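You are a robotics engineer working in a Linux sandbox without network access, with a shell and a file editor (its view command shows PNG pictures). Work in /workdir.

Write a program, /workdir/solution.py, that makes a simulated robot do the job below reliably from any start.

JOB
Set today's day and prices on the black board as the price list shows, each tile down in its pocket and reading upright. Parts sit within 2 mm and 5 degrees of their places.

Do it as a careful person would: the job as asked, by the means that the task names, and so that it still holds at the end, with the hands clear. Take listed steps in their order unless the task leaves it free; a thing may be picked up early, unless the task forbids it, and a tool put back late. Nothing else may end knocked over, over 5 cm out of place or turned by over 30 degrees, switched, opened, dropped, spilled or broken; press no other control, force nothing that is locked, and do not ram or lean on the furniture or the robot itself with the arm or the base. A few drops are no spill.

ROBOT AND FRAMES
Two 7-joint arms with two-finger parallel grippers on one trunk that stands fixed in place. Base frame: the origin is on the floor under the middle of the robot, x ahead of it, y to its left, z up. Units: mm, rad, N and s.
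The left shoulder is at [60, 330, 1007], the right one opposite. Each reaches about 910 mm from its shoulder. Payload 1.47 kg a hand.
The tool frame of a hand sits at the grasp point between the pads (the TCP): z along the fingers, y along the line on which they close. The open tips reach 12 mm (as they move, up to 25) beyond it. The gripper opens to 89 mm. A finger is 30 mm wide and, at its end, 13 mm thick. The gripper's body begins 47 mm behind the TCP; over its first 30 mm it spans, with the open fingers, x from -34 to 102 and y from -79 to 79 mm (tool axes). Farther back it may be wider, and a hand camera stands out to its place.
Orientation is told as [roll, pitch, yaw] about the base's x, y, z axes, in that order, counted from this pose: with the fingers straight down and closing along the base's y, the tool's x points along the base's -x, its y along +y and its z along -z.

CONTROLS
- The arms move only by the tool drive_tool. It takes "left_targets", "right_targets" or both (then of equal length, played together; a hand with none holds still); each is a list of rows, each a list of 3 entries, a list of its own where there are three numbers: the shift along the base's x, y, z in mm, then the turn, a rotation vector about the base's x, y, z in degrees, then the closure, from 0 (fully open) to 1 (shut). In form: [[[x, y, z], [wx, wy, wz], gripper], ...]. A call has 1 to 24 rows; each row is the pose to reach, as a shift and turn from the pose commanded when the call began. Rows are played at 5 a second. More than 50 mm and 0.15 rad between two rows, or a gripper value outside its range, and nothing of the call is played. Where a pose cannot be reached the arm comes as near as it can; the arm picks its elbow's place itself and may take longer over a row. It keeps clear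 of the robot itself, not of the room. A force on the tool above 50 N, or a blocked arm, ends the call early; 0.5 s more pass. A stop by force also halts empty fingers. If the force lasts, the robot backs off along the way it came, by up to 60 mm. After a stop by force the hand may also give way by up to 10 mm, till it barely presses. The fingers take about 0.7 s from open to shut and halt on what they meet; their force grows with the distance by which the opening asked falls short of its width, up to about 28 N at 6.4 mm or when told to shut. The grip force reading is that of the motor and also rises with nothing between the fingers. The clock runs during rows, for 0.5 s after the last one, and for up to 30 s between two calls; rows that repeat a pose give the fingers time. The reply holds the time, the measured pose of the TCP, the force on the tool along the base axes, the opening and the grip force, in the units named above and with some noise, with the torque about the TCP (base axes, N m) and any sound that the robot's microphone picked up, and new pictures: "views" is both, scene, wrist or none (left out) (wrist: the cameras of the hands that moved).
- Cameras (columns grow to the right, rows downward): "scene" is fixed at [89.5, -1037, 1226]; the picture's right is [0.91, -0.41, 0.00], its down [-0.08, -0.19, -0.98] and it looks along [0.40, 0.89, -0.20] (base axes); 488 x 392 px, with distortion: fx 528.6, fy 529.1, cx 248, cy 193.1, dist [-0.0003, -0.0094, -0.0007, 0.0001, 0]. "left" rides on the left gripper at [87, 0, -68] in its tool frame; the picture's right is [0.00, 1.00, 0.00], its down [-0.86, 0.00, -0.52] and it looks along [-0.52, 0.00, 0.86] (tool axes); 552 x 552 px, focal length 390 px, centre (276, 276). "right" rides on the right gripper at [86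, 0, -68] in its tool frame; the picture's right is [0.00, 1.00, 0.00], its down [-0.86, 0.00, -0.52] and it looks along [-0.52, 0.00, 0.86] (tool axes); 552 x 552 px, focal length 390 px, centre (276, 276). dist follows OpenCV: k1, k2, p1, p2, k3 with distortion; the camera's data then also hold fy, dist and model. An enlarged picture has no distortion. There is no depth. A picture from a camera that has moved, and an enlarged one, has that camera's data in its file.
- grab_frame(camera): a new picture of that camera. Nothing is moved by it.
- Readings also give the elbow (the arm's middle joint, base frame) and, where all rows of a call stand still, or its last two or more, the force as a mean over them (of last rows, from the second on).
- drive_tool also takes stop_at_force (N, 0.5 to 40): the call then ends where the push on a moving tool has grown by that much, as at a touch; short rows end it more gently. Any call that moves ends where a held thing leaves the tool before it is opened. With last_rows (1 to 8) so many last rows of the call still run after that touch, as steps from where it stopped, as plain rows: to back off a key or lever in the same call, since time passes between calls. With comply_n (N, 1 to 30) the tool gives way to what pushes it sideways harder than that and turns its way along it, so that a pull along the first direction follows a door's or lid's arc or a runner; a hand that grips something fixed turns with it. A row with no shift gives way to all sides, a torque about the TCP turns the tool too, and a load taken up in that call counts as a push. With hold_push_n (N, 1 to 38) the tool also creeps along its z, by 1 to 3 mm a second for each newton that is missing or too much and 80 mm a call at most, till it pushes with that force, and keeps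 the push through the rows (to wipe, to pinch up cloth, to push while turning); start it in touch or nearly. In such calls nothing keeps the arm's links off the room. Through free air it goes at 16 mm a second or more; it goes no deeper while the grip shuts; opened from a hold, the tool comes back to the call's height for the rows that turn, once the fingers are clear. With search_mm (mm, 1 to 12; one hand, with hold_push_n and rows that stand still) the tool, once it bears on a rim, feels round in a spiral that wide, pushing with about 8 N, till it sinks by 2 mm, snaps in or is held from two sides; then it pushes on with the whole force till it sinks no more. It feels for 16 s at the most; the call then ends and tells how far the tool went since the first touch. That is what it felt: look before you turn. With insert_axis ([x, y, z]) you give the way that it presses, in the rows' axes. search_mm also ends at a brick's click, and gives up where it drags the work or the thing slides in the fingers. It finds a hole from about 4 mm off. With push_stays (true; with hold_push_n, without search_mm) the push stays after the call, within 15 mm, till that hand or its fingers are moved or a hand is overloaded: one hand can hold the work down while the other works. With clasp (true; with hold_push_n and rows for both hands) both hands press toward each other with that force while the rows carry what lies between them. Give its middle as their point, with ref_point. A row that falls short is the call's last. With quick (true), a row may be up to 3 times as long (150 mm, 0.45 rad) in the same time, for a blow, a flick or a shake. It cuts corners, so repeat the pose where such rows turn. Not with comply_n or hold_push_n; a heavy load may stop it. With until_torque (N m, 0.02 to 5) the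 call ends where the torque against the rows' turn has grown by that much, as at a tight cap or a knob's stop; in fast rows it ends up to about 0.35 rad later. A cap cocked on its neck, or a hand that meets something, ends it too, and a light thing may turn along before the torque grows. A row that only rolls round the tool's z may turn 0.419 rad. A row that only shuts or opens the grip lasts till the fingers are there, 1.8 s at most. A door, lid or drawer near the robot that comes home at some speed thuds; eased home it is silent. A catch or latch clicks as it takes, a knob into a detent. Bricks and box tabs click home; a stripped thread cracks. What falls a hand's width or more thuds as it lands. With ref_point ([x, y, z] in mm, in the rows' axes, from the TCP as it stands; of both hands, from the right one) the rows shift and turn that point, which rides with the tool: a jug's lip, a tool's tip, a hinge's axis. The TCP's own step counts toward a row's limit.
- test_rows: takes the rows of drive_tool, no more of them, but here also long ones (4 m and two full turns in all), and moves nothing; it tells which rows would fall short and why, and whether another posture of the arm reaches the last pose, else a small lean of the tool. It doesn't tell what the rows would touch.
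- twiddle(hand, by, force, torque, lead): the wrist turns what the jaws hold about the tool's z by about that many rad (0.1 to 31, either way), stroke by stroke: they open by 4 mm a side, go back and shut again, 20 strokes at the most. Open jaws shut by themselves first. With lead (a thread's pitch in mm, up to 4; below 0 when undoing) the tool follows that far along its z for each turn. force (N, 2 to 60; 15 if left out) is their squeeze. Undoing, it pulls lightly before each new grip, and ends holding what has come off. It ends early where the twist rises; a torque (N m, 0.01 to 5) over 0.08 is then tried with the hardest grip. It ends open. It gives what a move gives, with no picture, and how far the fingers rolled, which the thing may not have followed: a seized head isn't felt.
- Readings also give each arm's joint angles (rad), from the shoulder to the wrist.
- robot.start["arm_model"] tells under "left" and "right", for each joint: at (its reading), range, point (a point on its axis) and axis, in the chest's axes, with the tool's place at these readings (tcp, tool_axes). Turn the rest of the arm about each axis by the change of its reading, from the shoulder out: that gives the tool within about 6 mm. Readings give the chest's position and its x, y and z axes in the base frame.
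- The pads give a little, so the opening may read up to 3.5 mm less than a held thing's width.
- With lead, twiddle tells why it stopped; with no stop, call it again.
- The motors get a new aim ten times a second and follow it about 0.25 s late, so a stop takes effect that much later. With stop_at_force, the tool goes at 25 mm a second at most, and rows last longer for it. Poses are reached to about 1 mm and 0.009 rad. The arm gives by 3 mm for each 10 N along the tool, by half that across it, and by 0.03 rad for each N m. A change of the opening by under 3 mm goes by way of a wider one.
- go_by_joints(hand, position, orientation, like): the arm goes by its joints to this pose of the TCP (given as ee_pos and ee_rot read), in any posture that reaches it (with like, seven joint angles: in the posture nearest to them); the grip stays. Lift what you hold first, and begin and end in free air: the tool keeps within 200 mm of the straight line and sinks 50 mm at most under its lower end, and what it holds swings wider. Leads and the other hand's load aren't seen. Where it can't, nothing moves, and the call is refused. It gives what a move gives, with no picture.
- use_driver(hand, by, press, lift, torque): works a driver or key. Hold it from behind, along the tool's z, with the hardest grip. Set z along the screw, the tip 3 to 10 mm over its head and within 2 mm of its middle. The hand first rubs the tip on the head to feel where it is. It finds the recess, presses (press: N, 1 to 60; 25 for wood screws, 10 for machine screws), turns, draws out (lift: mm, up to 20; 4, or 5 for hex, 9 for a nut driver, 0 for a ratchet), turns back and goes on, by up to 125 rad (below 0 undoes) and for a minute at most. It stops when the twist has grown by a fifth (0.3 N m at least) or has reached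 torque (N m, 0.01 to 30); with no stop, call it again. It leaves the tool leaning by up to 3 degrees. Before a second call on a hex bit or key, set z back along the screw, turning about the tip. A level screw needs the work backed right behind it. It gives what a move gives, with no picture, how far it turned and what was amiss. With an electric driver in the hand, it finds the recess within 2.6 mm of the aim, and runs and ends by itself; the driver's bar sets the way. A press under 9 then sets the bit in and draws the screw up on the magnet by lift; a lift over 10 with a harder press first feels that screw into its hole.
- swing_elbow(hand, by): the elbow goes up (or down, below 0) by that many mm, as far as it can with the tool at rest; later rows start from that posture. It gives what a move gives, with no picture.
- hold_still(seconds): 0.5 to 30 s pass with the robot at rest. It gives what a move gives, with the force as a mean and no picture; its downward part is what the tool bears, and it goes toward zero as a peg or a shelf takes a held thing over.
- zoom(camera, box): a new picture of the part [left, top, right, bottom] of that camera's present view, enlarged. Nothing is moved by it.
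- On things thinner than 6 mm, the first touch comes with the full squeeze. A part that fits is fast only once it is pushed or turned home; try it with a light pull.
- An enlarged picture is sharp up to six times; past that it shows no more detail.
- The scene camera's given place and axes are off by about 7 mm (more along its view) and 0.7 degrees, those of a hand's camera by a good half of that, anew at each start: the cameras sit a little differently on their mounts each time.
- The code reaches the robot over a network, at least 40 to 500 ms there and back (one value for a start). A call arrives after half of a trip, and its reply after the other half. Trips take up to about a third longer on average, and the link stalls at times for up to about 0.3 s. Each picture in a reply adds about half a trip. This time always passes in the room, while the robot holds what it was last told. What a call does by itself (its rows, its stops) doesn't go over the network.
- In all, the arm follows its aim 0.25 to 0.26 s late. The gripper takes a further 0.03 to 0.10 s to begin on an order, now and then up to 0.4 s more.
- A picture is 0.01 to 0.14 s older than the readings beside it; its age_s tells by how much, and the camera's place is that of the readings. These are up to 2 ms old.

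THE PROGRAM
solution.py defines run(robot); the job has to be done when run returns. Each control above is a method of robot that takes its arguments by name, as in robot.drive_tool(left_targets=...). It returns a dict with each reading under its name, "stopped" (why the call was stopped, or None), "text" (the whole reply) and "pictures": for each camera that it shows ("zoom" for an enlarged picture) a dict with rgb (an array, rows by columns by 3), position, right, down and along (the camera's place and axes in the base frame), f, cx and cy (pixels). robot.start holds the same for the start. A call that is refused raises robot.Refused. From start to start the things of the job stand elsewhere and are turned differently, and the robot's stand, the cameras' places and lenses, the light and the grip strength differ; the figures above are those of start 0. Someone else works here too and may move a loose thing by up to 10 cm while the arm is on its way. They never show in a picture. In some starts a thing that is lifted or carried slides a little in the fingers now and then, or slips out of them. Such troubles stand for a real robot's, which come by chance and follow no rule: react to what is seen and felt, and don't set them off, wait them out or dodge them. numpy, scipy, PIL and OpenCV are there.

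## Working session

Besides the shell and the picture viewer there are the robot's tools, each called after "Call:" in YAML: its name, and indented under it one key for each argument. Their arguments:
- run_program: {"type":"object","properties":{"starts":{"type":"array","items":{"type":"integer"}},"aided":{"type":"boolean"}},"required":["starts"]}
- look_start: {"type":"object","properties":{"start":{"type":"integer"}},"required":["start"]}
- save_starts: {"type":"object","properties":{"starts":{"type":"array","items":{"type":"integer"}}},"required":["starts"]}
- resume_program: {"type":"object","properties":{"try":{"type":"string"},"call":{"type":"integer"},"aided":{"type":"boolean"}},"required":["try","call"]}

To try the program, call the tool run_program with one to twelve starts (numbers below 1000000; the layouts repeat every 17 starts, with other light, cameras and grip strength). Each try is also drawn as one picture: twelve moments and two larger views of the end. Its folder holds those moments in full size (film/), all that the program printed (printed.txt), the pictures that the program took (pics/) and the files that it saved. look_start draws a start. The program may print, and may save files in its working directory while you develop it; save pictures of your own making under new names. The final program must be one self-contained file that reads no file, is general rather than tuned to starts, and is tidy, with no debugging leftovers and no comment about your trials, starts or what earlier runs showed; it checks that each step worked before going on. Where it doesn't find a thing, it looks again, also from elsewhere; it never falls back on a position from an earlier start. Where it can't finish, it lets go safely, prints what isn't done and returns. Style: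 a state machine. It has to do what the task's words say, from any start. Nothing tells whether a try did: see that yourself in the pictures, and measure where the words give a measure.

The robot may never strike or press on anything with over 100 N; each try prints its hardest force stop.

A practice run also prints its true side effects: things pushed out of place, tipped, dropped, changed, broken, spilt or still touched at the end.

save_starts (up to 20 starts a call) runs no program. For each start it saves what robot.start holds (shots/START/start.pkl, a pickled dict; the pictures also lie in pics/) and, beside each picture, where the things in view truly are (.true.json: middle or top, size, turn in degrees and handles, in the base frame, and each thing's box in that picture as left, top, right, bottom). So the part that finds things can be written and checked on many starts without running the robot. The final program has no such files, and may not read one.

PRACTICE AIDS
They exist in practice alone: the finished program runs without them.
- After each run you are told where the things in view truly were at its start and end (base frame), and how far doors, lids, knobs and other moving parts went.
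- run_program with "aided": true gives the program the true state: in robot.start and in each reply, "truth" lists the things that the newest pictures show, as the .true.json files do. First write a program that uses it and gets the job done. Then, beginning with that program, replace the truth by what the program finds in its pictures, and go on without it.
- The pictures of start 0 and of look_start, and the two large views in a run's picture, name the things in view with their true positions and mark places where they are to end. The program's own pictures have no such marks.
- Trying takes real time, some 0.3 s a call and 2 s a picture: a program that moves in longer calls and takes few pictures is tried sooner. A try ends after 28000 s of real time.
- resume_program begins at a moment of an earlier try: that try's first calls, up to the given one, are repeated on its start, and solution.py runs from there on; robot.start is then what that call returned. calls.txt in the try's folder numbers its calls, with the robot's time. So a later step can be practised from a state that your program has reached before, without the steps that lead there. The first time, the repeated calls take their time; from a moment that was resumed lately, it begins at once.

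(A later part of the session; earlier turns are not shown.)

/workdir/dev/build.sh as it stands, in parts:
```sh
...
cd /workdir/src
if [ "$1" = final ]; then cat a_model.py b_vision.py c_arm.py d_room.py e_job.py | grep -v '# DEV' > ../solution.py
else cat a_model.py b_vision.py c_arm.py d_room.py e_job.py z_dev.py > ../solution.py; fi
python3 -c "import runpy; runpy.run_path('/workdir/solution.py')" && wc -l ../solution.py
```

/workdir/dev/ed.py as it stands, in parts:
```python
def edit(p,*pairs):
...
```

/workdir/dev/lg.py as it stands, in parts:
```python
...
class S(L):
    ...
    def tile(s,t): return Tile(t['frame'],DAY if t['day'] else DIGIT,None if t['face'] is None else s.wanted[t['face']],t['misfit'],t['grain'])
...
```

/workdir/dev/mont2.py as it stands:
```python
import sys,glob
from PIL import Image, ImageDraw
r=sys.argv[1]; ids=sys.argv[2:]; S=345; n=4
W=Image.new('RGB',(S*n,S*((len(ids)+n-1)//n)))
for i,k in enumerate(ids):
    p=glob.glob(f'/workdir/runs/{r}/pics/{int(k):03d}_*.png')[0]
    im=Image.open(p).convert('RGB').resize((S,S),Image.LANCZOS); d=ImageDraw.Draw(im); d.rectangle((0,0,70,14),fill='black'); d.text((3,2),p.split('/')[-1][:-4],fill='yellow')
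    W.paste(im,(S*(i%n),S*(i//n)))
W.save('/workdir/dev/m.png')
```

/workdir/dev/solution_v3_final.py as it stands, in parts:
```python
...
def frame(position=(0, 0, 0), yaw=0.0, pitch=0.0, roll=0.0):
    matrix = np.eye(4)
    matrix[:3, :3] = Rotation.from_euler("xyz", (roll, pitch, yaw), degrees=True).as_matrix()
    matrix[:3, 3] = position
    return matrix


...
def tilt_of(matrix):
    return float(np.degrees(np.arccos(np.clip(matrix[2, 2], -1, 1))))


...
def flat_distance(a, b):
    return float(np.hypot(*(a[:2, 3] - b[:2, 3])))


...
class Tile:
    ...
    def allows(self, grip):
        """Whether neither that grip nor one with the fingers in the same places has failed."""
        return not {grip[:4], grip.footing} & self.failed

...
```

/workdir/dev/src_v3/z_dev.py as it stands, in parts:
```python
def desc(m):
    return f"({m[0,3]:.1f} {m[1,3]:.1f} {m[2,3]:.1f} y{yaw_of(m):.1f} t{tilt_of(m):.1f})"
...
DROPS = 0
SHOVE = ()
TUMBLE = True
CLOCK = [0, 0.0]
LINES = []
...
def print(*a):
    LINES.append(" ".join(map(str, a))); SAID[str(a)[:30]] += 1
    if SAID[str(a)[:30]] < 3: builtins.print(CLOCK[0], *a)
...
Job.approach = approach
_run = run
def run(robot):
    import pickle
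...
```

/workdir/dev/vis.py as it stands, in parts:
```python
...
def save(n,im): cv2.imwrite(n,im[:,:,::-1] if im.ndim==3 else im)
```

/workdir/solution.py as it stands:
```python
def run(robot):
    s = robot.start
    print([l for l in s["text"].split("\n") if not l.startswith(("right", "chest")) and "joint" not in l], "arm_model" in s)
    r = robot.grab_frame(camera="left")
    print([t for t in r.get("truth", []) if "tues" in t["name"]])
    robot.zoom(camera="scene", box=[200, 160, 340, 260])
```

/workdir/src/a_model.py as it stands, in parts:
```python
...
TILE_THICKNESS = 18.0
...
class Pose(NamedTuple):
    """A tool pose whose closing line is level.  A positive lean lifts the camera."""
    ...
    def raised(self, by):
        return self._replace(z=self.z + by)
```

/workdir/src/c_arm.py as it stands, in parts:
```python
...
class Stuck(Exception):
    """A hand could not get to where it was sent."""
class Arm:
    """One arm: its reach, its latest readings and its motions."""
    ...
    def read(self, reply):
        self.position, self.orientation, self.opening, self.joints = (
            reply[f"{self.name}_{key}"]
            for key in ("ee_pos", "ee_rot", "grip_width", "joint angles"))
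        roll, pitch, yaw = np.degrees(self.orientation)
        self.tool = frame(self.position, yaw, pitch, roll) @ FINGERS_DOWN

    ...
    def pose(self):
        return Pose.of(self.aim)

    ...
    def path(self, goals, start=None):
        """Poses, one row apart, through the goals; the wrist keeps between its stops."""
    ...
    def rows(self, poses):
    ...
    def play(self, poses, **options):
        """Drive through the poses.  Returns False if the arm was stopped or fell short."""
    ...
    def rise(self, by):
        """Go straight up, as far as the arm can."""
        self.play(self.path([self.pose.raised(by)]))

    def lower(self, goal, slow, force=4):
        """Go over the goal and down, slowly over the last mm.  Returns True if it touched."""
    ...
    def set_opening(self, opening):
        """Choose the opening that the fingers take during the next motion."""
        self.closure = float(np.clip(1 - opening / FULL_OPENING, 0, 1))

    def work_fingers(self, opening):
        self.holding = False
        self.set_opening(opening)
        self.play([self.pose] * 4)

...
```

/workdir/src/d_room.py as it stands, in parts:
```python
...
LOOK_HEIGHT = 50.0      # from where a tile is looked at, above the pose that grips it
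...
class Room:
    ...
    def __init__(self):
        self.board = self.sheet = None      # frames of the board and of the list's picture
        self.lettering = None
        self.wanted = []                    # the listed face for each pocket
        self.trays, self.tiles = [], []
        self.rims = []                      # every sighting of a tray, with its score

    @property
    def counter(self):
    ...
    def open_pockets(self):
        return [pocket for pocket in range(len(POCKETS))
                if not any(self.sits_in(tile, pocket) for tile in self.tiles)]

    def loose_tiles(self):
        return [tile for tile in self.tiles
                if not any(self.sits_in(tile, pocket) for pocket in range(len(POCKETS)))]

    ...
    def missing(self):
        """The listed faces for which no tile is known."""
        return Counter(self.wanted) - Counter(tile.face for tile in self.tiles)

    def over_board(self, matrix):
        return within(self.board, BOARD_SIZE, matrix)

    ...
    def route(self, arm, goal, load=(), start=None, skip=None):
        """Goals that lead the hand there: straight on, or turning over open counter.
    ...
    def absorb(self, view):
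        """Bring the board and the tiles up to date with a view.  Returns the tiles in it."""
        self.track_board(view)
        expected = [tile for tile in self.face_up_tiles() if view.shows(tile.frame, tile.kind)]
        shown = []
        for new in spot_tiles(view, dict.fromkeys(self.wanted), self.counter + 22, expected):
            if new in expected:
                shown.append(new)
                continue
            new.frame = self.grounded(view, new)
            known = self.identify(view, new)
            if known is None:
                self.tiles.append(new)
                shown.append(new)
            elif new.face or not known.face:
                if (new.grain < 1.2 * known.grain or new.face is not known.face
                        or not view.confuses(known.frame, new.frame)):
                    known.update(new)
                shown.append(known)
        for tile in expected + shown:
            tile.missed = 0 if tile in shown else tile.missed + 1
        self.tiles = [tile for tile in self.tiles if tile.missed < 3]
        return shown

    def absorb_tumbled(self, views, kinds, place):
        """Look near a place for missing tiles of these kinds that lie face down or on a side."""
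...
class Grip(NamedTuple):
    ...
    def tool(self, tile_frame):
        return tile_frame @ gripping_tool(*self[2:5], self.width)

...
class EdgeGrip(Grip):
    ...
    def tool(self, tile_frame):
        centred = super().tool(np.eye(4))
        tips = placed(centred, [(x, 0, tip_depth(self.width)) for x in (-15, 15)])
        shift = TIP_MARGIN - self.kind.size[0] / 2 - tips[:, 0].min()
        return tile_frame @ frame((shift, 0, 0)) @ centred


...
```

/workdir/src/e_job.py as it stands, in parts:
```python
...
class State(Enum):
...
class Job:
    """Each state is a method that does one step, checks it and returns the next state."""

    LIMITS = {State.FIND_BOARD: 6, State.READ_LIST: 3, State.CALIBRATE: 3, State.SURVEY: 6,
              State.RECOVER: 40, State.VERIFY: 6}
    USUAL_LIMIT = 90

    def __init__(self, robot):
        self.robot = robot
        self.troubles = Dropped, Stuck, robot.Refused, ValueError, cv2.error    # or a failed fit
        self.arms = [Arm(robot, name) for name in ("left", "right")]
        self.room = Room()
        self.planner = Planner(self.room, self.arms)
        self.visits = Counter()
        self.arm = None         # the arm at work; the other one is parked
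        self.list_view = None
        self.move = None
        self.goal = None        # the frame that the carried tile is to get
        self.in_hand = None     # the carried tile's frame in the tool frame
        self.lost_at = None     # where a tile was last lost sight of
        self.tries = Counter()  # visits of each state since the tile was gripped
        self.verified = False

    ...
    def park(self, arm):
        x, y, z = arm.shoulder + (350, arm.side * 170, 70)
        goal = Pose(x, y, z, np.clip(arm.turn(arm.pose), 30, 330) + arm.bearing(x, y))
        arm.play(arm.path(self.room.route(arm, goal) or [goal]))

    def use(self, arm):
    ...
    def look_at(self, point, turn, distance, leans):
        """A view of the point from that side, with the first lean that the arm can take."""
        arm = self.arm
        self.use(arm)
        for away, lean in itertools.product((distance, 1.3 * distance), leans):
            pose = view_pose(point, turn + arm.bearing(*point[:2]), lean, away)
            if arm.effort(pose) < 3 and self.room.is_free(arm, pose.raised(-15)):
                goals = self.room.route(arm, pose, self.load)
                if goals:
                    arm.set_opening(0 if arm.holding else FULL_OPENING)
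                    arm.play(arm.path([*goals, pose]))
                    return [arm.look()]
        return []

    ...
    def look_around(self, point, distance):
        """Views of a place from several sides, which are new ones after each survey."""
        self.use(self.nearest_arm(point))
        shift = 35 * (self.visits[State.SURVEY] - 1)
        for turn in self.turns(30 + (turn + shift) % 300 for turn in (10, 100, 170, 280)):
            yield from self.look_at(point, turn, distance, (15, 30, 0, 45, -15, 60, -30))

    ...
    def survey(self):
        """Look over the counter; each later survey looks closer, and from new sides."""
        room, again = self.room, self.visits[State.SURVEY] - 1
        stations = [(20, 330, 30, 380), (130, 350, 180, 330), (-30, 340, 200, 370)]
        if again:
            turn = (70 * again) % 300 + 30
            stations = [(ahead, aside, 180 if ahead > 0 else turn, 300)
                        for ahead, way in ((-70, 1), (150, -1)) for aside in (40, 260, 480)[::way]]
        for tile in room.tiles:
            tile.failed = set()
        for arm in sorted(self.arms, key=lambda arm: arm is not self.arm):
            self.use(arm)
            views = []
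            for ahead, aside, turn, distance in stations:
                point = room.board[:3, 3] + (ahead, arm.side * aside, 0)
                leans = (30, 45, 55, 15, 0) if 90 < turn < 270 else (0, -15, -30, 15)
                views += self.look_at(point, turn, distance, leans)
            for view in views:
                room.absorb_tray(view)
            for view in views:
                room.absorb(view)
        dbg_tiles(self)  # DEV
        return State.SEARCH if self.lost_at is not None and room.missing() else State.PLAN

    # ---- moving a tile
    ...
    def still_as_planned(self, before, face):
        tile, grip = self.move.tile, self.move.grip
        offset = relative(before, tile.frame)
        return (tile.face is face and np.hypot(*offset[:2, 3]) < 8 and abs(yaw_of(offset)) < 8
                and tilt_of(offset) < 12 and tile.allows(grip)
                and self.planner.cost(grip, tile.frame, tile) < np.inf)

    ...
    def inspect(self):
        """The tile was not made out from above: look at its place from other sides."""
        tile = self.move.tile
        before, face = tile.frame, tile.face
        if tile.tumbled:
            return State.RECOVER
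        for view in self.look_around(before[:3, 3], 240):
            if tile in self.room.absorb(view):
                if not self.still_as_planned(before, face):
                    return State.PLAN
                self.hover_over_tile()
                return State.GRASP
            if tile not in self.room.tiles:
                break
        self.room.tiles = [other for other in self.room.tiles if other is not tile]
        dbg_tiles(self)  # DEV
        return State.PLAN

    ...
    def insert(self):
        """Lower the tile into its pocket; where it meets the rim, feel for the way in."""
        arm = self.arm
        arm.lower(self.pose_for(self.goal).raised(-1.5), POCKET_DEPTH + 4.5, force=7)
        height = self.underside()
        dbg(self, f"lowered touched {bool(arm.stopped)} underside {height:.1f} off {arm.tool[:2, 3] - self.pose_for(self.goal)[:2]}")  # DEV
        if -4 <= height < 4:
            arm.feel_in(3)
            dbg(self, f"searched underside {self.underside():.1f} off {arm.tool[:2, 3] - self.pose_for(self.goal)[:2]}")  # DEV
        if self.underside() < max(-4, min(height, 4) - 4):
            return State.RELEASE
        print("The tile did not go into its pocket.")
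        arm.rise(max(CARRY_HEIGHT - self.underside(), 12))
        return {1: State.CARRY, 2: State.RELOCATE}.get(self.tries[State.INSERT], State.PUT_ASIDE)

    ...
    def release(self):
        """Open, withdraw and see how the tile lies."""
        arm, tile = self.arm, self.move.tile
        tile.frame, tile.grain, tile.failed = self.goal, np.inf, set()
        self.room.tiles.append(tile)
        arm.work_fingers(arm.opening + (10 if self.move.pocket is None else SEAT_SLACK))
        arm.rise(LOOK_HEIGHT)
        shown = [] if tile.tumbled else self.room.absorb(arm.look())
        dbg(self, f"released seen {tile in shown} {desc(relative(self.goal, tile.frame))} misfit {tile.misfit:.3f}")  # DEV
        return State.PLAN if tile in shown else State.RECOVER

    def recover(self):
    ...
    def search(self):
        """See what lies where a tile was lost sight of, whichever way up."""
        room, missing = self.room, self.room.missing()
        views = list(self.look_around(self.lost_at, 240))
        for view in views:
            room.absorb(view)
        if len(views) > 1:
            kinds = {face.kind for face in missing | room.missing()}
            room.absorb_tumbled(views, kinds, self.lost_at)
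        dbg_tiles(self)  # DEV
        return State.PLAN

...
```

Call:
resume_program:
  try: "022_start555555"
  call: 94
  aided: true

```text
start 555555: the program ran to its end; ended at 256 s after 2 calls; force stops 0; side effects: price day is still touched; picture: runs/024_start555555/film.png
truly, at the start (base frame, mm): black price board middle [624.0, 87.0, 849.0], turned -90.0 degrees; tuesday tile middle [697.0, 447.0, 853.0], turned -17.0 degrees; number one tile middle [490.0, 370.0, 849.0], turned -21.0 degrees; number four tile middle [824.0, -305.0, 849.0], turned 124.0 degrees; number five tile middle [488.0, -357.0, 849.0], turned 159.0 degrees; number two tile middle [818.0, 346.0, 849.0], turned -115.0 degrees; number three tile middle [562.0, -170.0, 853.0], turned 54.0 degrees; number seven tile middle [632.0, 528.0, 849.0], turned 96.0 degrees; number two tile middle [709.0, -243.0, 853.0], turned 36.0 degrees; number five tile middle [625.0, 339.0, 853.0], turned -79.0 degrees; number four tile middle [653.0, -400.0, 849.0], turned -9.0 degrees; friday tile middle [570.0, -247.0, 853.0], turned -79.0 degrees; number six tile middle [640.0, -291.0, 853.0], turned -80.0 degrees; grey parts tray middle [642.0, -245.0, 846.0], turned -90.0 degrees; number eight tile middle [565.0, 301.0, 853.0], turned -6.0 degrees
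truly, at the end (base frame, mm): black price board middle [624.0, 87.0, 849.0], turned -90.0 degrees; tuesday tile middle [711.0, 10.0, 861.0], turned -90.0 degrees; number one tile middle [655.0, 90.0, 861.0], turned -90.0 degrees; number four tile middle [824.0, -305.0, 849.0], turned 124.0 degrees; number five tile middle [488.0, -357.0, 849.0], turned 159.0 degrees; number two tile middle [818.0, 346.0, 849.0], turned -115.0 degrees; number three tile middle [562.0, -170.0, 853.0], turned 54.0 degrees; number seven tile middle [599.0, -5.0, 861.0], turned -90.0 degrees; number two tile middle [709.0, -243.0, 853.0], turned 36.0 degrees; number five tile middle [543.0, 42.0, 861.0], turned -90.0 degrees; price list middle [884.0, 31.0, 973.0], turned -91.0 degrees; grey parts tray middle [642.0, -245.0, 846.0], turned -90.0 degrees; friday tile middle [570.0, -247.0, 853.0], turned -79.0 degrees; number six tile middle [640.0, -291.0, 853.0], turned -80.0 degrees; number zero tile middle [717.0, 333.0, 853.0], turned -75.0 degrees; number eight tile middle [565.0, 301.0, 853.0], turned -6.0 degrees
['time: 254.9', 'left_ee_pos: [711.7, 10.2, 885.0]', 'left_ee_rot: [0.0, 0.255, 3.133]', 'left_ft_force: [3.7, -1.4, 1.5]', 'left_mean force: [-0.13, 0.09, 5.25]', 'left_torque: [-0.04, -0.13, 0.08]', 'left_grip_width: 56.0', 'left_grasp_force: 24.6', 'left_elbow: [280.0, 213.8, 1168.9]', 'the left tool went since the first touch: [-0.5, 1.0, 0.2]'] True
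[{'name': 'tuesday tile', 'centre': [711.0, 10.0, 861.0], 'size': [56.0, 34.0, 18.0], 'yaw': -90.0, 'tilt': 1, 'foot_top_z': [852.0, 870.0]}]
```

Call:
resume_program:
  try: "022_start555555"
  call: 96
  aided: true

```text
start 555555: the program ran to its end; ended at 260 s after 2 calls; force stops 0; side effects: none; picture: runs/025_start555555/film.png
truly, at the start (base frame, mm): black price board middle [624.0, 87.0, 849.0], turned -90.0 degrees; tuesday tile middle [697.0, 447.0, 853.0], turned -17.0 degrees; number one tile middle [490.0, 370.0, 849.0], turned -21.0 degrees; number four tile middle [824.0, -305.0, 849.0], turned 124.0 degrees; number five tile middle [488.0, -357.0, 849.0], turned 159.0 degrees; number two tile middle [818.0, 346.0, 849.0], turned -115.0 degrees; number three tile middle [562.0, -170.0, 853.0], turned 54.0 degrees; number seven tile middle [632.0, 528.0, 849.0], turned 96.0 degrees; number two tile middle [709.0, -243.0, 853.0], turned 36.0 degrees; number five tile middle [625.0, 339.0, 853.0], turned -79.0 degrees; number four tile middle [653.0, -400.0, 849.0], turned -9.0 degrees; friday tile middle [570.0, -247.0, 853.0], turned -79.0 degrees; number six tile middle [640.0, -291.0, 853.0], turned -80.0 degrees; grey parts tray middle [642.0, -245.0, 846.0], turned -90.0 degrees; number eight tile middle [565.0, 301.0, 853.0], turned -6.0 degrees
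truly, at the end (base frame, mm): black price board middle [624.0, 87.0, 849.0], turned -90.0 degrees; tuesday tile middle [711.0, 10.0, 861.0], turned -90.0 degrees; number one tile middle [655.0, 90.0, 861.0], turned -90.0 degrees; number four tile middle [824.0, -305.0, 849.0], turned 124.0 degrees; number five tile middle [488.0, -357.0, 849.0], turned 159.0 degrees; number two tile middle [818.0, 346.0, 849.0], turned -115.0 degrees; number three tile middle [562.0, -170.0, 853.0], turned 54.0 degrees; number seven tile middle [599.0, -5.0, 861.0], turned -90.0 degrees; number two tile middle [709.0, -243.0, 853.0], turned 36.0 degrees; number five tile middle [543.0, 42.0, 861.0], turned -90.0 degrees; price list middle [884.0, 31.0, 973.0], turned -91.0 degrees; grey parts tray middle [642.0, -245.0, 846.0], turned -90.0 degrees; friday tile middle [570.0, -247.0, 853.0], turned -79.0 degrees; number six tile middle [640.0, -291.0, 853.0], turned -80.0 degrees; number zero tile middle [717.0, 333.0, 853.0], turned -75.0 degrees; number eight tile middle [565.0, 301.0, 853.0], turned -6.0 degrees
['time: 258.5', 'left_ee_pos: [710.5, 10.4, 933.6]', 'left_ee_rot: [-0.019, 0.253, -3.138]', 'left_ft_force: [0.1, 0.8, 0.3]', 'left_torque: [0.01, 0.0, 0.0]', 'left_grip_width: 60.1', 'left_grasp_force: 0.1', 'left_elbow: [274.7, 211.9, 1172.1]'] True
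[{'name': 'tuesday tile', 'centre': [711.0, 10.0, 861.0], 'size': [56.0, 34.0, 18.0], 'yaw': -90.0, 'tilt': 0, 'foot_top_z': [852.0, 870.0]}]
```

```bash
cd /workdir; r=runs/022_start555555; for n in 109 115 122; do cat $r/pics/${n}_left.json; echo; done; ls runs/025_start555555/pics; cat runs/025_start555555/pics/*left.json; echo; sed -n '84,108p' $r/calls.txt | tr '\n' ';'; python3 - <<'EOF'
import glob
from PIL import Image
ps=['runs/022_start555555/pics/122_left.png',sorted(glob.glob('runs/025_start555555/pics/*left.png'))[-1]]
fs=sorted(glob.glob('runs/022_start555555/film/*'))
W=Image.new('RGB',(552*2+300,552))
for i,p in enumerate(ps): W.paste(Image.open(p),(552*i,0))
im=Image.open([f for f in fs if '277' in f][0]); print(im.size)
s=im.size[0]/488
W.paste(im.crop((int(225*s),int(160*s),int(325*s),int(260*s))).resize((300,300),Image.LANCZOS),(1104,0))
W.save('dev/m.png')
EOF
```

```text
{"position": [717.5, 510.5, 1015.0], "right": [0.957, -0.2901, -0.0013], "down": [-0.2783, -0.9194, 0.2781], "along": [-0.0819, -0.2658, -0.9606], "f": 389.8, "cx": 276.0, "cy": 276.0, "age_s": 0.039}
{"position": [776.2, 13.3, 1004.1], "right": [0.0084, -1.0, -0.0016], "down": [-0.9603, -0.0086, 0.2786], "along": [-0.2786, -0.0008, -0.9604], "f": 389.8, "cx": 276.0, "cy": 276.0, "age_s": 0.029}
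{"position": [778.0, 13.3, 973.2], "right": [0.0085, -1.0, -0.0042], "down": [-0.9559, -0.0092, 0.2935], "along": [-0.2935, 0.0015, -0.956], "f": 389.8, "cx": 276.0, "cy": 276.0, "age_s": 0.048}
125_left.json
125_left.png
126_zoom.json
126_zoom.png
{"position": [778.3, 10.0, 1020.9], "right": [0.0088, -0.9998, -0.0191], "down": [-0.9582, -0.0139, 0.2859], "along": [-0.286, 0.0158, -0.9581], "f": 389.8, "cx": 276.0, "cy": 276.0, "age_s": 0.055}
84 214.8 s test_rows;85 220.5 s drive_tool;86 221.7 s drive_tool;87 222.1 s grab_frame;88 228.2 s drive_tool;89 230.0 s drive_tool;90 231.6 s drive_tool;91 236.2 s drive_tool;92 236.5 s grab_frame;93 241.3 s drive_tool;94 259.3 s drive_tool;95 261.4 s drive_tool;96 262.7 s drive_tool;97 263.0 s grab_frame;98 272.0 s drive_tool;99 272.4 s test_rows;100 276.6 s drive_tool;101 277.0 s grab_frame;102 282.7 s drive_tool;103 284.6 s drive_tool;104 286.2 s drive_tool;105 289.9 s drive_tool;106 290.3 s grab_frame;107 295.3 s drive_tool;108 297.1 s drive_tool;(640, 400)
```

View /workdir/dev/m.png

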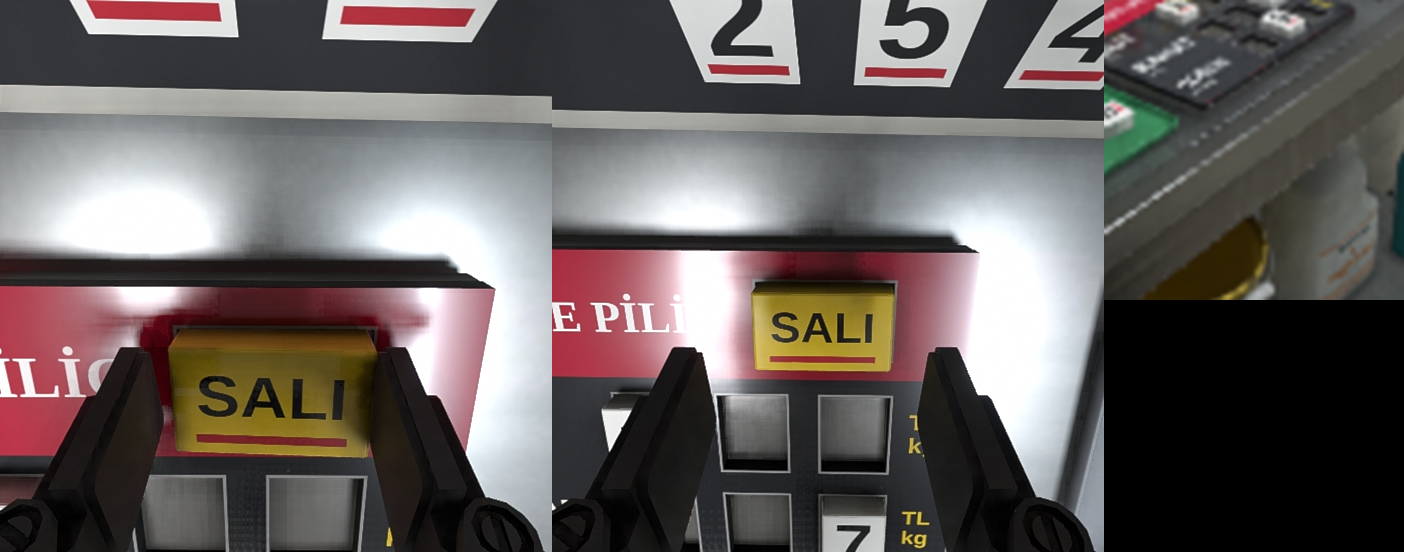

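```bash
cd /workdir; grep -h -A2 "RELEASE" runs/01[3-8]*/dbg.txt | grep "!" | cut -c1-220 | head; grep -h "searched" runs/01[3-8]*/dbg.txt | wc -l;  grep -h "lowered touched" runs/01[3-8]*/dbg.txt | awk '{for(i=1;i<=NF;i++) if($i=="underside") print int($(i+1)-0.5)}' | sort -n | uniq -c | tr '\n' ';'
cat src/a_model.py src/b_vision.py src/c_arm.py | grep -v '# DEV' > solution.py; cat >> solution.py <<'EOF'
def run(robot):
    arm = Arm(robot, "left"); arm.closure = 1.0
    seat = Pose(711.5, 9.2, 884.8, *arm.pose[3:])
    def say(tag, r): print(tag, r["time"], r["left_ee_pos"], r["left_ft_force"], r["left_grip_width"], r["stopped"])
    for off in (2, 3.5, 5, -3.5):
        arm.play([seat] * 2)
        r = robot.drive_tool(left_targets=[[[0, 0, 0], [0, 0, 0], 1.0]] * 3, hold_push_n=6, insert_axis=[0, 0, -1]); arm.read(r); arm.aim = arm.tool
        r = robot.drive_tool(left_targets=[[[0, off, 0], [0, 0, 0], 1.0]] * 3); say(f"aside {off}", r); arm.read(r); arm.aim = arm.tool
        arm.set_opening(59.7); r = robot.drive_tool(**arm.rows([arm.pose] * 4)); say("  opened", r); arm.read(r); arm.aim = arm.tool
        r = robot.drive_tool(**arm.rows(arm.path([arm.pose.raised(50)]))); say("  risen", r); arm.read(r); arm.aim = arm.tool
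        t = [t for t in robot.grab_frame(camera="left")["truth"] if "tues" in t["name"]][0]; print("  ", t["centre"], t["tilt"])
        arm.set_opening(66)
        seat = seat._replace(x=t["centre"][0] + 0.3, y=t["centre"][1])
        arm.play(arm.path([seat.raised(30)])); arm.play(arm.path([seat])); arm.work_fingers(0)
EOF
```

```text
84
     19 -8;    141 -7;    116 -6;      5 -5;      1 -4;      2 -3;      7 -2;     23 -1;     50 0;      1 3;
```

Call:
resume_program:
  try: "022_start555555"
  call: 94
  aided: true

```text
start 555555: the program ran to its end; ended at 307 s after 36 calls; force stops 0; side effects: price day is still touched; picture: runs/026_start555555/film.png
truly, at the start (base frame, mm): black price board middle [624.0, 87.0, 849.0], turned -90.0 degrees; tuesday tile middle [697.0, 447.0, 853.0], turned -17.0 degrees; number one tile middle [490.0, 370.0, 849.0], turned -21.0 degrees; number four tile middle [824.0, -305.0, 849.0], turned 124.0 degrees; number five tile middle [488.0, -357.0, 849.0], turned 159.0 degrees; number two tile middle [818.0, 346.0, 849.0], turned -115.0 degrees; number three tile middle [562.0, -170.0, 853.0], turned 54.0 degrees; number seven tile middle [632.0, 528.0, 849.0], turned 96.0 degrees; number two tile middle [709.0, -243.0, 853.0], turned 36.0 degrees; number five tile middle [625.0, 339.0, 853.0], turned -79.0 degrees; number four tile middle [653.0, -400.0, 849.0], turned -9.0 degrees; friday tile middle [570.0, -247.0, 853.0], turned -79.0 degrees; number six tile middle [640.0, -291.0, 853.0], turned -80.0 degrees; grey parts tray middle [642.0, -245.0, 846.0], turned -90.0 degrees; number eight tile middle [565.0, 301.0, 853.0], turned -6.0 degrees
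truly, at the end (base frame, mm): black price board middle [624.0, 87.0, 849.0], turned -90.0 degrees; tuesday tile middle [712.0, 9.0, 861.0], turned -90.0 degrees; number one tile middle [655.0, 90.0, 861.0], turned -90.0 degrees; number four tile middle [824.0, -305.0, 849.0], turned 124.0 degrees; number five tile middle [488.0, -357.0, 849.0], turned 159.0 degrees; number two tile middle [818.0, 346.0, 849.0], turned -115.0 degrees; number three tile middle [562.0, -170.0, 853.0], turned 54.0 degrees; number seven tile middle [599.0, -5.0, 861.0], turned -90.0 degrees; number two tile middle [709.0, -243.0, 853.0], turned 36.0 degrees; number five tile middle [543.0, 42.0, 861.0], turned -90.0 degrees; price list middle [884.0, 31.0, 973.0], turned -91.0 degrees; grey parts tray middle [642.0, -245.0, 846.0], turned -90.0 degrees; friday tile middle [570.0, -247.0, 853.0], turned -79.0 degrees; number six tile middle [640.0, -291.0, 853.0], turned -80.0 degrees; number zero tile middle [717.0, 333.0, 853.0], turned -75.0 degrees; number eight tile middle [565.0, 301.0, 853.0], turned -6.0 degrees
aside 2 259.0 [711.4, 10.3, 884.8] [2.1, -1.7, 5.3] 56.0 None
  opened 261.1 [710.8, 11.1, 883.2] [0.9, -0.6, 3.8] 60.5 None
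  risen 262.7 [709.4, 12.5, 930.4] [0.2, 0.0, -0.5] 59.8 None
   [711.0, 10.0, 861.0] 0
aside 3.5 272.1 [712.0, 9.7, 884.2] [3.6, -2.0, 4.9] 55.8 None
  opened 274.1 [711.5, 10.8, 883.1] [0.2, -1.1, 3.7] 60.6 None
  risen 275.7 [711.5, 12.6, 927.7] [-0.1, 0.0, 0.2] 60.1 None
   [711.0, 10.0, 861.0] 0
aside 5 284.9 [711.3, 10.6, 885.3] [1.7, -3.8, 5.4] 55.7 None
  opened 287.0 [711.2, 12.4, 883.2] [-0.3, -1.9, 4.0] 60.5 None
  risen 288.7 [712.0, 13.6, 930.0] [0.8, -0.3, -0.6] 59.8 None
   [711.0, 10.0, 861.0] 0
aside -3.5 298.2 [712.0, 9.2, 884.3] [-3.3, 5.3, 7.4] 56.7 None
  opened 300.4 [711.9, 9.3, 884.4] [0.3, 0.6, 0.6] 60.2 None
  risen 302.1 [710.6, 6.7, 928.4] [-0.3, -0.2, 0.8] 60.2 None
   [712.0, 9.0, 861.0] 0
```

```bash
cd /workdir; cp dev/solution_v3_final.py solution.py; python3 dev/mont2.py 022_start555555 686 690 692 694 808 811 816 818 846 850 855 857; for n in 811 850; do cat runs/022_start555555/pics/${n}_left.json; echo; done
```

```text
{"position": [772.7, 82.5, 1014.3], "right": [-0.0426, -0.9991, -0.0014], "down": [-0.8973, 0.0376, 0.4398], "along": [-0.4393, 0.02, -0.8981], "f": 389.8, "cx": 276.0, "cy": 276.0, "age_s": 0.051}
{"position": [771.3, 93.8, 1015.2], "right": [0.0118, -0.9999, -0.002], "down": [-0.9004, -0.0114, 0.435], "along": [-0.435, -0.0033, -0.9005], "f": 389.8, "cx": 276.0, "cy": 276.0, "age_s": 0.024}
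```

View /workdir/dev/m.png

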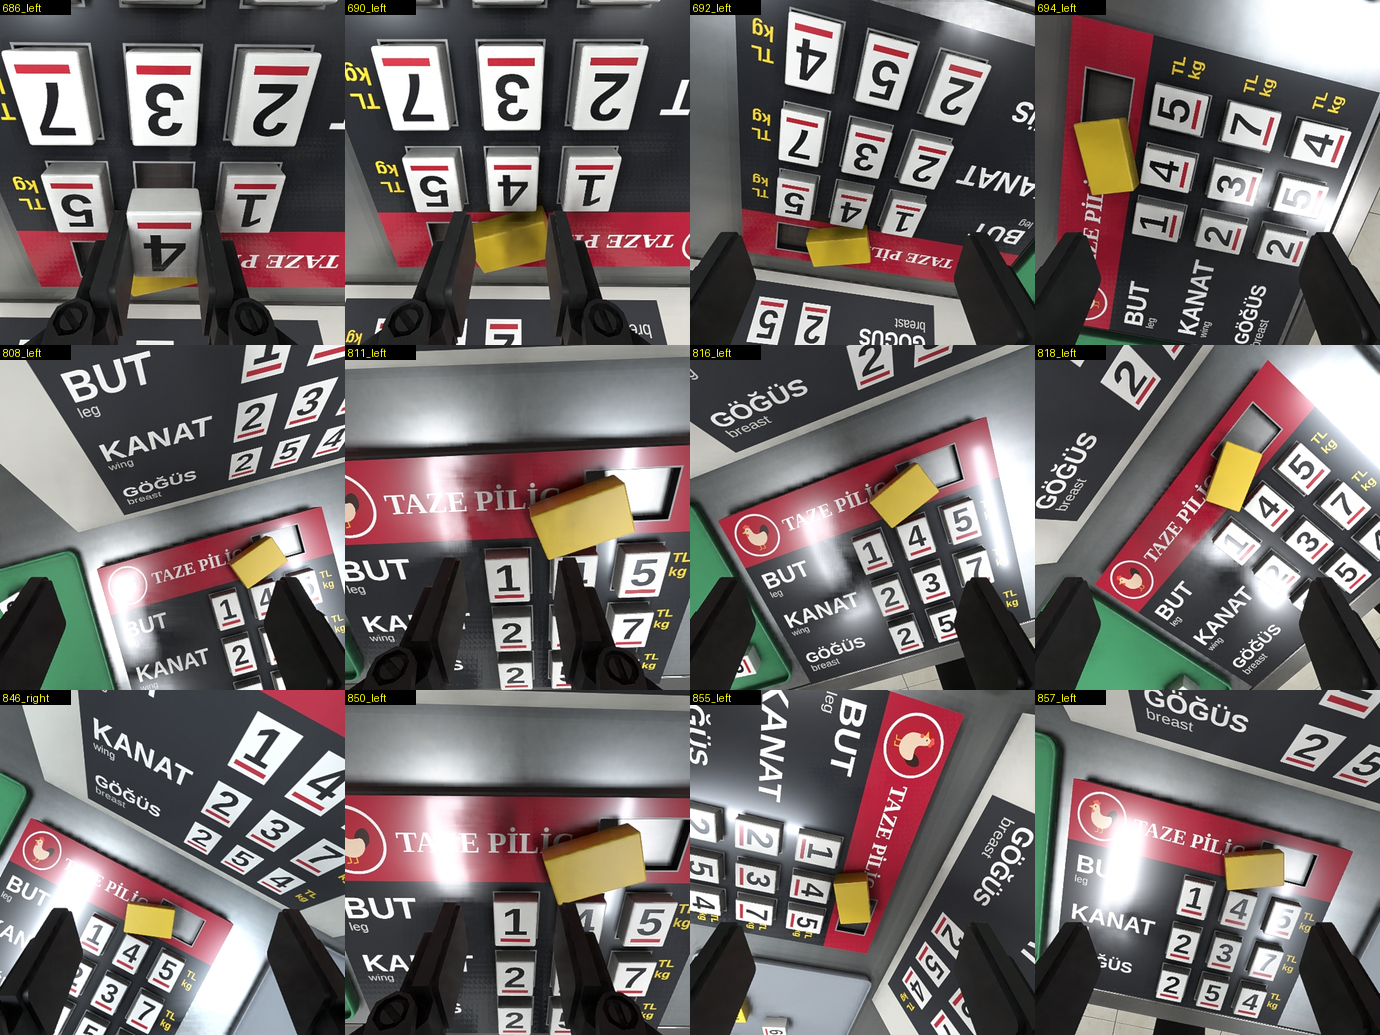

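```bash
cd /workdir; cp -r src dev/src_v4; cd dev; cat > /tmp/e2.py <<'EOF'
from ed import edit
edit('c_arm.py',
('''        """Go straight up, as far as the arm can."""
        self.play(self.path([self.pose.raised(by)]))
''','''        """Go straight up, as far as the arm can; after a stop, set off again."""
        goal = self.pose.raised(by)
        for _ in range(3):
            self.play(self.path([goal]))
            if not self.stopped:
                return
        raise Stuck(f"the {self.name} hand could not rise: {self.stopped}")
'''))
edit('d_room.py',
('''        self.rims = []                      # every sighting of a tray, with its score
''','''        self.rims = []                      # every sighting of a tray, with its score
        self.lost_at = None                 # where a needed tile was last lost sight of
'''),
('''    def over_board(self, matrix):
''','''    def forget(self, tile):
        """Strike out a tile that is no longer where it was."""
        self.tiles = [other for other in self.tiles if other is not tile]
        if tile.face in self.missing():
            self.lost_at = tile.frame[:3, 3]

    def over_board(self, matrix):
'''),
('''            tile.missed = 0 if tile in shown else tile.missed + 1
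        self.tiles = [tile for tile in self.tiles if tile.missed < 3]
''','''            tile.missed = 0 if tile in shown else tile.missed + 1
            if tile.missed >= 3:
                self.forget(tile)
'''))
edit('e_job.py',
("              State.RECOVER: 40, State.VERIFY: 6}","              State.PUT_ASIDE: 12, State.RECOVER: 40, State.VERIFY: 6}"),
("        self.lost_at = None     # where a tile was last lost sight of\n","        self.doubtful = None    # the place that the next search looks at\n"),
('''        arm.play(arm.path(self.room.route(arm, goal) or [goal]))
''','''        for _ in range(2):
            arm.play(arm.path(self.room.route(arm, goal) or [goal]))
            if not arm.stopped:
                return
            arm.rise(LOOK_HEIGHT)
        raise Stuck(f"the {arm.name} hand could not get out of the way")
'''),
('''        return State.SEARCH if self.lost_at is not None and room.missing() else State.PLAN
''','''        self.doubtful = room.lost_at
        return State.SEARCH if room.missing() and room.lost_at is not None else State.PLAN
'''),
('''                and tilt_of(offset) < 12 and tile.allows(grip)
''','''                and tilt_of(offset) < 12 and tile.allows(grip) and tile in self.room.loose_tiles()
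'''),
('''        self.room.tiles = [other for other in self.room.tiles if other is not tile]
        dbg_tiles''','''        self.room.forget(tile)
        dbg_tiles'''),
('''        print("The tile did not go into its pocket.")
''','''        print("The tile did not go into its pocket.")
        self.doubtful = self.goal[:3, 3]
'''),
('''        """Open, withdraw and see how the tile lies."""''','''        """Open, withdraw and see how the tile lies; a pocket that refused it is looked at next."""'''),
('''        return State.PLAN if tile in shown else State.RECOVER
''','''        if tile not in shown:
            return State.RECOVER
        return State.SEARCH if self.move.pocket is None and self.tries[State.INSERT] else State.PLAN
'''),
('''        arm = self.arm
        self.lost_at = np.array([*arm.tool[:2, 3], self.room.counter + TILE_THICKNESS])
        arm.rise(max(self.room.board[2, 3] + 90 - arm.pose.z, 10))
''','''        arm, room = self.arm, self.room
        self.doubtful = room.lost_at = np.array([*arm.tool[:2, 3], room.counter + TILE_THICKNESS])
        arm.rise(max(room.board[2, 3] + 90 - arm.pose.z, 10))
'''),
('''        """See what lies where a tile was lost sight of, whichever way up."""''','''        """See which tiles lie round the doubtful place, whichever way up."""'''),
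("self.look_around(self.lost_at, 240)","self.look_around(self.doubtful, 240)"),
("room.absorb_tumbled(views, kinds, self.lost_at)","room.absorb_tumbled(views, kinds, self.doubtful)"))
edit('z_dev.py',
("SHOVE = ()\n","SHOVE = ()\nSABOTAGE = True\n"),
("_run = run\n",'''_release = Job.release
def release(self):
    """practice only: cut a lift short, and secretly tumble a seated tile over an open pocket"""
    move, rng, arm, room = self.move, self.robot.rng, self.arm, self.room
    aided = SABOTAGE and "truth" in self.robot.start
    if aided and self.visits[State.RELEASE] == 2:
        play = arm.play; calls = [0]
        def cut(poses, **kw):
            calls[0] += 1
            if calls[0] == 2:
                play([arm.pose] * 2); arm.stopped = "test stop"; LINES.append("TEST STOP"); return False
            return play(poses, **kw)
        arm.play = cut
        try: return _release(self)
        finally: del arm.play
    state = _release(self)
    others = [p for p in room.open_pockets() if p]
    if aided and not getattr(self, "sabotaged", 0) and move.pocket is not None and others and (move.pocket == 0 or self.visits[State.RELEASE] >= 6):
        self.sabotaged = 1
        pose = move.grip.pose(move.tile.frame); arm.lower(pose, 10); arm.work_fingers(0); arm.rise(40)
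        seat = room.seat(min(others, key=lambda p: flat_distance(room.seat(p), move.tile.frame)))
        way = -1 if np.cos(np.radians(pose.heading)) > 0 else 1
        to = arm.pose._replace(x=seat[0, 3] - 10, y=seat[1, 3] + rng.uniform(-8, 8), z=room.board[2, 3] + 65)
        arm.play(arm.path([to])); tip = to._replace(lean=way * rng.uniform(-68, -55)); arm.play(arm.path([tip]))
        arm.work_fingers(80); arm.play(arm.path([tip.raised(40), to.raised(40)]))
        LINES.append(f"TEST SABOTAGE pocket {move.pocket} over {desc(seat)}")
    return state
Job.release = release
_run = run
'''))
EOF
PYTHONPATH=. python3 /tmp/e2.py; cd ..; grep -n "lost_at" src/*.py; dev/build.sh final; python3 dev/lint.py | grep -v "^unused"; dev/build.sh; cat dev/odd.sh
```

```text
src/d_room.py:24:        self.lost_at = None                 # where a needed tile was last lost sight of
src/d_room.py:64:            self.lost_at = tile.frame[:3, 3]
src/e_job.py:233:        self.doubtful = room.lost_at
src/e_job.py:234:        return State.SEARCH if room.missing() and room.lost_at is not None else State.PLAN
src/e_job.py:466:        self.doubtful = room.lost_at = np.array([*arm.tool[:2, 3], room.counter + TILE_THICKNESS])
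1873 ../solution.py
0 triple blanks False
2003 ../solution.py
#!/bin/bash
# anomalies in runs
for d in /workdir/runs/$1*; do f=$d/dbg.txt; [ -f $f ] || f=$d/printed.txt; echo "=== $d"; grep -nE '^[A-Za-z]|  ! |INSPECT|RECOVER|touch [0-9-]|NOT SEEN|seen False|Traceback|pitch [0-9]{2}' $f | grep -v "all prices are set"| cut -c1-200 | head -${2:-14}; done
```

Call:
run_program:
  starts: [555555,66,67]
  aided: true

```text
start 555555: the program ran to its end; ended at 813 s after 293 calls; force stops 0; side effects: none; picture: runs/027_start555555/film.png
truly, at the start (base frame, mm): black price board middle [624.0, 87.0, 849.0], turned -90.0 degrees; tuesday tile middle [697.0, 447.0, 853.0], turned -17.0 degrees; number one tile middle [490.0, 370.0, 849.0], turned -21.0 degrees; number four tile middle [824.0, -305.0, 849.0], turned 124.0 degrees; number five tile middle [488.0, -357.0, 849.0], turned 159.0 degrees; number two tile middle [818.0, 346.0, 849.0], turned -115.0 degrees; number three tile middle [562.0, -170.0, 853.0], turned 54.0 degrees; number seven tile middle [632.0, 528.0, 849.0], turned 96.0 degrees; number two tile middle [709.0, -243.0, 853.0], turned 36.0 degrees; number five tile middle [625.0, 339.0, 853.0], turned -79.0 degrees; number four tile middle [653.0, -400.0, 849.0], turned -9.0 degrees; friday tile middle [570.0, -247.0, 853.0], turned -79.0 degrees; number six tile middle [640.0, -291.0, 853.0], turned -80.0 degrees; grey parts tray middle [642.0, -245.0, 846.0], turned -90.0 degrees; number eight tile middle [565.0, 301.0, 853.0], turned -6.0 degrees
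truly, at the end (base frame, mm): black price board middle [624.0, 87.0, 849.0], turned -90.0 degrees; tuesday tile middle [711.0, 10.0, 861.0], turned -90.0 degrees; number one tile middle [654.0, 90.0, 861.0], turned -89.0 degrees; number four tile middle [654.0, 43.0, 861.0], turned -90.0 degrees; number five tile middle [654.0, -5.0, 861.0], turned -90.0 degrees; number two tile middle [598.0, 90.0, 861.0], turned -89.0 degrees; number three tile middle [598.0, 42.0, 861.0], turned -89.0 degrees; number seven tile middle [598.0, -5.0, 861.0], turned -90.0 degrees; number two tile middle [542.0, 89.0, 861.0], turned -90.0 degrees; number five tile middle [543.0, 42.0, 861.0], turned -90.0 degrees; number four tile middle [543.0, -5.0, 861.0], turned -90.0 degrees; number eight tile middle [565.0, 301.0, 853.0], turned -6.0 degrees; green parts tray middle [642.0, 375.0, 846.0], turned -90.0 degrees; friday tile middle [570.0, -247.0, 853.0], turned -79.0 degrees; number six tile middle [640.0, -291.0, 853.0], turned -80.0 degrees; number zero tile middle [717.0, 333.0, 853.0], turned -75.0 degrees
126 The tile did not go into its pocket.
130 The tile did not go into its pocket.
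140 SET_DOWN: the tile slipped out of the fingers
235 INSERT: the tile slipped out of the fingers
293 The day and all prices are set.

start 66: the program ran to its end; ended at 571 s after 238 calls; force stops 0; side effects: none; picture: runs/027_start66/film.png
truly, at the start (base frame, mm): black price board middle [676.0, 81.0, 849.0], turned -85.0 degrees; tuesday tile middle [679.0, 428.0, 853.0], turned 103.0 degrees; number one tile middle [667.0, 576.0, 849.0], turned 164.0 degrees; number four tile middle [856.0, -322.0, 849.0], turned 85.0 degrees; number five tile middle [617.0, -173.0, 853.0], turned -99.0 degrees; number two tile middle [752.0, 522.0, 849.0], turned 0.0 degrees; number three tile middle [682.0, -344.0, 853.0], turned -167.0 degrees; number seven tile middle [690.0, 329.0, 853.0], turned 82.0 degrees; number two tile middle [775.0, -313.0, 853.0], turned -64.0 degrees; number five tile middle [576.0, 543.0, 849.0], turned 129.0 degrees; number four tile middle [695.0, -462.0, 849.0], turned 95.0 degrees; number eight tile middle [615.0, 301.0, 853.0], turned -6.0 degrees; friday tile middle [620.0, -247.0, 853.0], turned -79.0 degrees
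truly, at the end (base frame, mm): black price board middle [676.0, 81.0, 849.0], turned -85.0 degrees; tuesday tile middle [770.0, 11.0, 861.0], turned -85.0 degrees; number one tile middle [706.0, 85.0, 861.0], turned -85.0 degrees; number four tile middle [603.0, -19.0, 861.0], turned -84.0 degrees; number five tile middle [715.0, -8.0, 861.0], turned -85.0 degrees; number two tile middle [650.0, 80.0, 861.0], turned -85.0 degrees; number three tile middle [654.0, 34.0, 861.0], turned -85.0 degrees; number seven tile middle [660.0, -14.0, 861.0], turned -85.0 degrees; number two tile middle [595.0, 74.0, 861.0], turned -85.0 degrees; number five tile middle [599.0, 28.0, 861.0], turned -85.0 degrees; number four tile middle [710.0, 39.0, 861.0], turned -85.0 degrees; number eight tile middle [615.0, 301.0, 853.0], turned -6.0 degrees; green parts tray middle [692.0, 375.0, 846.0], turned -90.0 degrees; friday tile middle [620.0, -247.0, 853.0], turned -79.0 degrees; number six tile middle [690.0, -291.0, 853.0], turned -80.0 degrees; grey parts tray middle [692.0, -245.0, 846.0], turned -90.0 degrees
238 The day and all prices are set.

start 67: the program ran to its end; ended at 689 s after 254 calls; force stops 0; side effects: none; picture: runs/027_start67/film.png
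truly, at the start (base frame, mm): black price board middle [611.0, 35.0, 849.0], turned -86.0 degrees; tuesday tile middle [490.0, 351.0, 849.0], turned 90.0 degrees; number one tile middle [674.0, 531.0, 849.0], turned -74.0 degrees; number four tile middle [730.0, -373.0, 853.0], turned 97.0 degrees; number five tile middle [550.0, -148.0, 849.0], turned 95.0 degrees; number two tile middle [814.0, 415.0, 849.0], turned 46.0 degrees; number three tile middle [486.0, -152.0, 849.0], turned -167.0 degrees; number seven tile middle [626.0, 251.0, 853.0], turned -77.0 degrees; number two tile middle [741.0, -235.0, 853.0], turned 89.0 degrees; number five tile middle [583.0, 350.0, 853.0], turned 129.0 degrees; number four tile middle [644.0, -285.0, 853.0], turned 159.0 degrees; number eight tile middle [565.0, 251.0, 853.0], turned -6.0 degrees; green parts tray middle [642.0, 325.0, 846.0], turned -90.0 degrees
truly, at the end (base frame, mm): black price board middle [610.0, 35.0, 849.0], turned -86.0 degrees; tuesday tile middle [703.0, -37.0, 861.0], turned -86.0 degrees; number one tile middle [641.0, 39.0, 861.0], turned -86.0 degrees; number four tile middle [643.0, -7.0, 861.0], turned -86.0 degrees; number five tile middle [531.0, -16.0, 861.0], turned -86.0 degrees; number two tile middle [585.0, 35.0, 861.0], turned -86.0 degrees; number three tile middle [588.0, -11.0, 861.0], turned -86.0 degrees; number seven tile middle [591.0, -58.0, 861.0], turned -86.0 degrees; number two tile middle [528.0, 32.0, 861.0], turned -86.0 degrees; number five tile middle [647.0, -54.0, 861.0], turned -86.0 degrees; number four tile middle [536.0, -62.0, 861.0], turned -86.0 degrees; friday tile middle [570.0, -297.0, 853.0], turned -79.0 degrees; number six tile middle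 [640.0, -341.0, 853.0], turned -80.0 degrees; number eight tile middle [565.0, 251.0, 853.0], turned -6.0 degrees; green parts tray middle [642.0, 325.0, 846.0], turned -90.0 degrees; grey parts tray middle [642.0, -295.0, 846.0], turned -90.0 degrees
180 CARRY: the tile slipped out of the fingers
254 The day and all prices are set.
```

```bash
cd /workdir; for r in 027_start555555 027_start66 027_start67; do echo == $r; grep -E '^[A-Za-z]|  ! |INSPECT|RECOVER|SEARCH|PUT_ASIDE|SURVEY|VERIFY|TUMBLED|NOT SEEN|seen False|EdgeGrip' runs/$r/dbg.txt | cut -c1-130 | sed 's/ cpu[0-9]*//; s/misfit.*//' | head -34; done; echo; grep -B9 "TEST SABOTAGE" runs/027_start555555/dbg.txt | cut -c1-170 | grep -v "RELEASE\|INSERT\|CARRY\|GRASP"
```

```text
== 027_start555555
[26 t69] SURVEY
TEST STOP
      ! 101 drive_tool ['left hand out of reach, approached as far as the arm can: row 5 (row 5: the arm is stretched; short by 0.
      ! 103 drive_tool ['left hand out of reach, approached as far as the arm can: row 2 (row 2: the arm is stretched; short by 6.
TEST SABOTAGE pocket 0 over (655.2 -3.8 870.2 y-89.6 t0.0)
The tile did not go into its pocket.
The tile did not go into its pocket.
The tile did not go into its pocket.
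[137 t365] PUT_ASIDE
SET_DOWN: the tile slipped out of the fingers
[140 t371] RECOVER
[141 t373] SEARCH
The tile did not go into its pocket.
The tile did not go into its pocket.
The tile did not go into its pocket.
[171 t463] PUT_ASIDE
[177 t475] SEARCH
INSERT: the tile slipped out of the fingers
[235 t641] RECOVER
      ! 236 drive_tool ['stopped in row 2 (right hand): the held thing left the tool; the commanded pose is now the measured one']
[237 t644] SEARCH
[289 t800] VERIFY
The day and all prices are set.
== 027_start66
[28 t68] SURVEY
TEST STOP
      ! 128 drive_tool ['right hand out of reach, approached as far as the arm can: row 6 (row 6: the arm is stretched; short by 1
      ! 131 drive_tool ['right hand out of reach, approached as far as the arm can: row 14 (row 14: the arm is stretched; short by
TEST SABOTAGE pocket 9 over (649.6 79.9 869.7 y-84.5 t0.0)
[197 t469] VERIFY
[232 t556] VERIFY
The day and all prices are set.
== 027_start67
[28 t80] SURVEY
TEST STOP
[77 t218] INSPECT
      ! 144 drive_tool ['left hand out of reach, approached as far as the arm can: row 6 (row 6: the arm is stretched; short by 1.
      ! 146 drive_tool ['left hand out of reach, approached as far as the arm can: row 1 (row 1: the arm is stretched; short by 3.
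TEST SABOTAGE pocket 1 over (586.0 35.6 870.4 y-85.8 t0.0)
      ! 179 drive_tool ['stopped in row 24 (left hand): the held thing left the tool; the commanded pose is now the measured one']
CARRY: the tile slipped out of the fingers
[180 t482] RECOVER
[181 t483] SEARCH
[245 t661] VERIFY
The day and all prices are set.

[92 t258 cpu53] in hand misfit 0.029 change [-0.18 -0.78 -0.26] pitch 1.1
[92 t258 cpu54] board share 0.97 n 29 shift [ 0.06 -0.26]
[93 t264 cpu54] lowered touched False underside -6.6 off [ 0.59 -0.07]
[96 t267 cpu54] released seen True (-0.1 0.2 0.0 y-0.1 t0.0) misfit 0.012
      ! 101 drive_tool ['left hand out of reach, approached as far as the arm can: row 5 (row 5: the arm is stretched; short by 0.0 mm and 0.087 rad)']
      ! 103 drive_tool ['left hand out of reach, approached as far as the arm can: row 2 (row 2: the arm is stretched; short by 6.0 mm and 0.14 rad)']
TEST SABOTAGE pocket 0 over (655.2 -3.8 870.2 y-89.6 t0.0)
```

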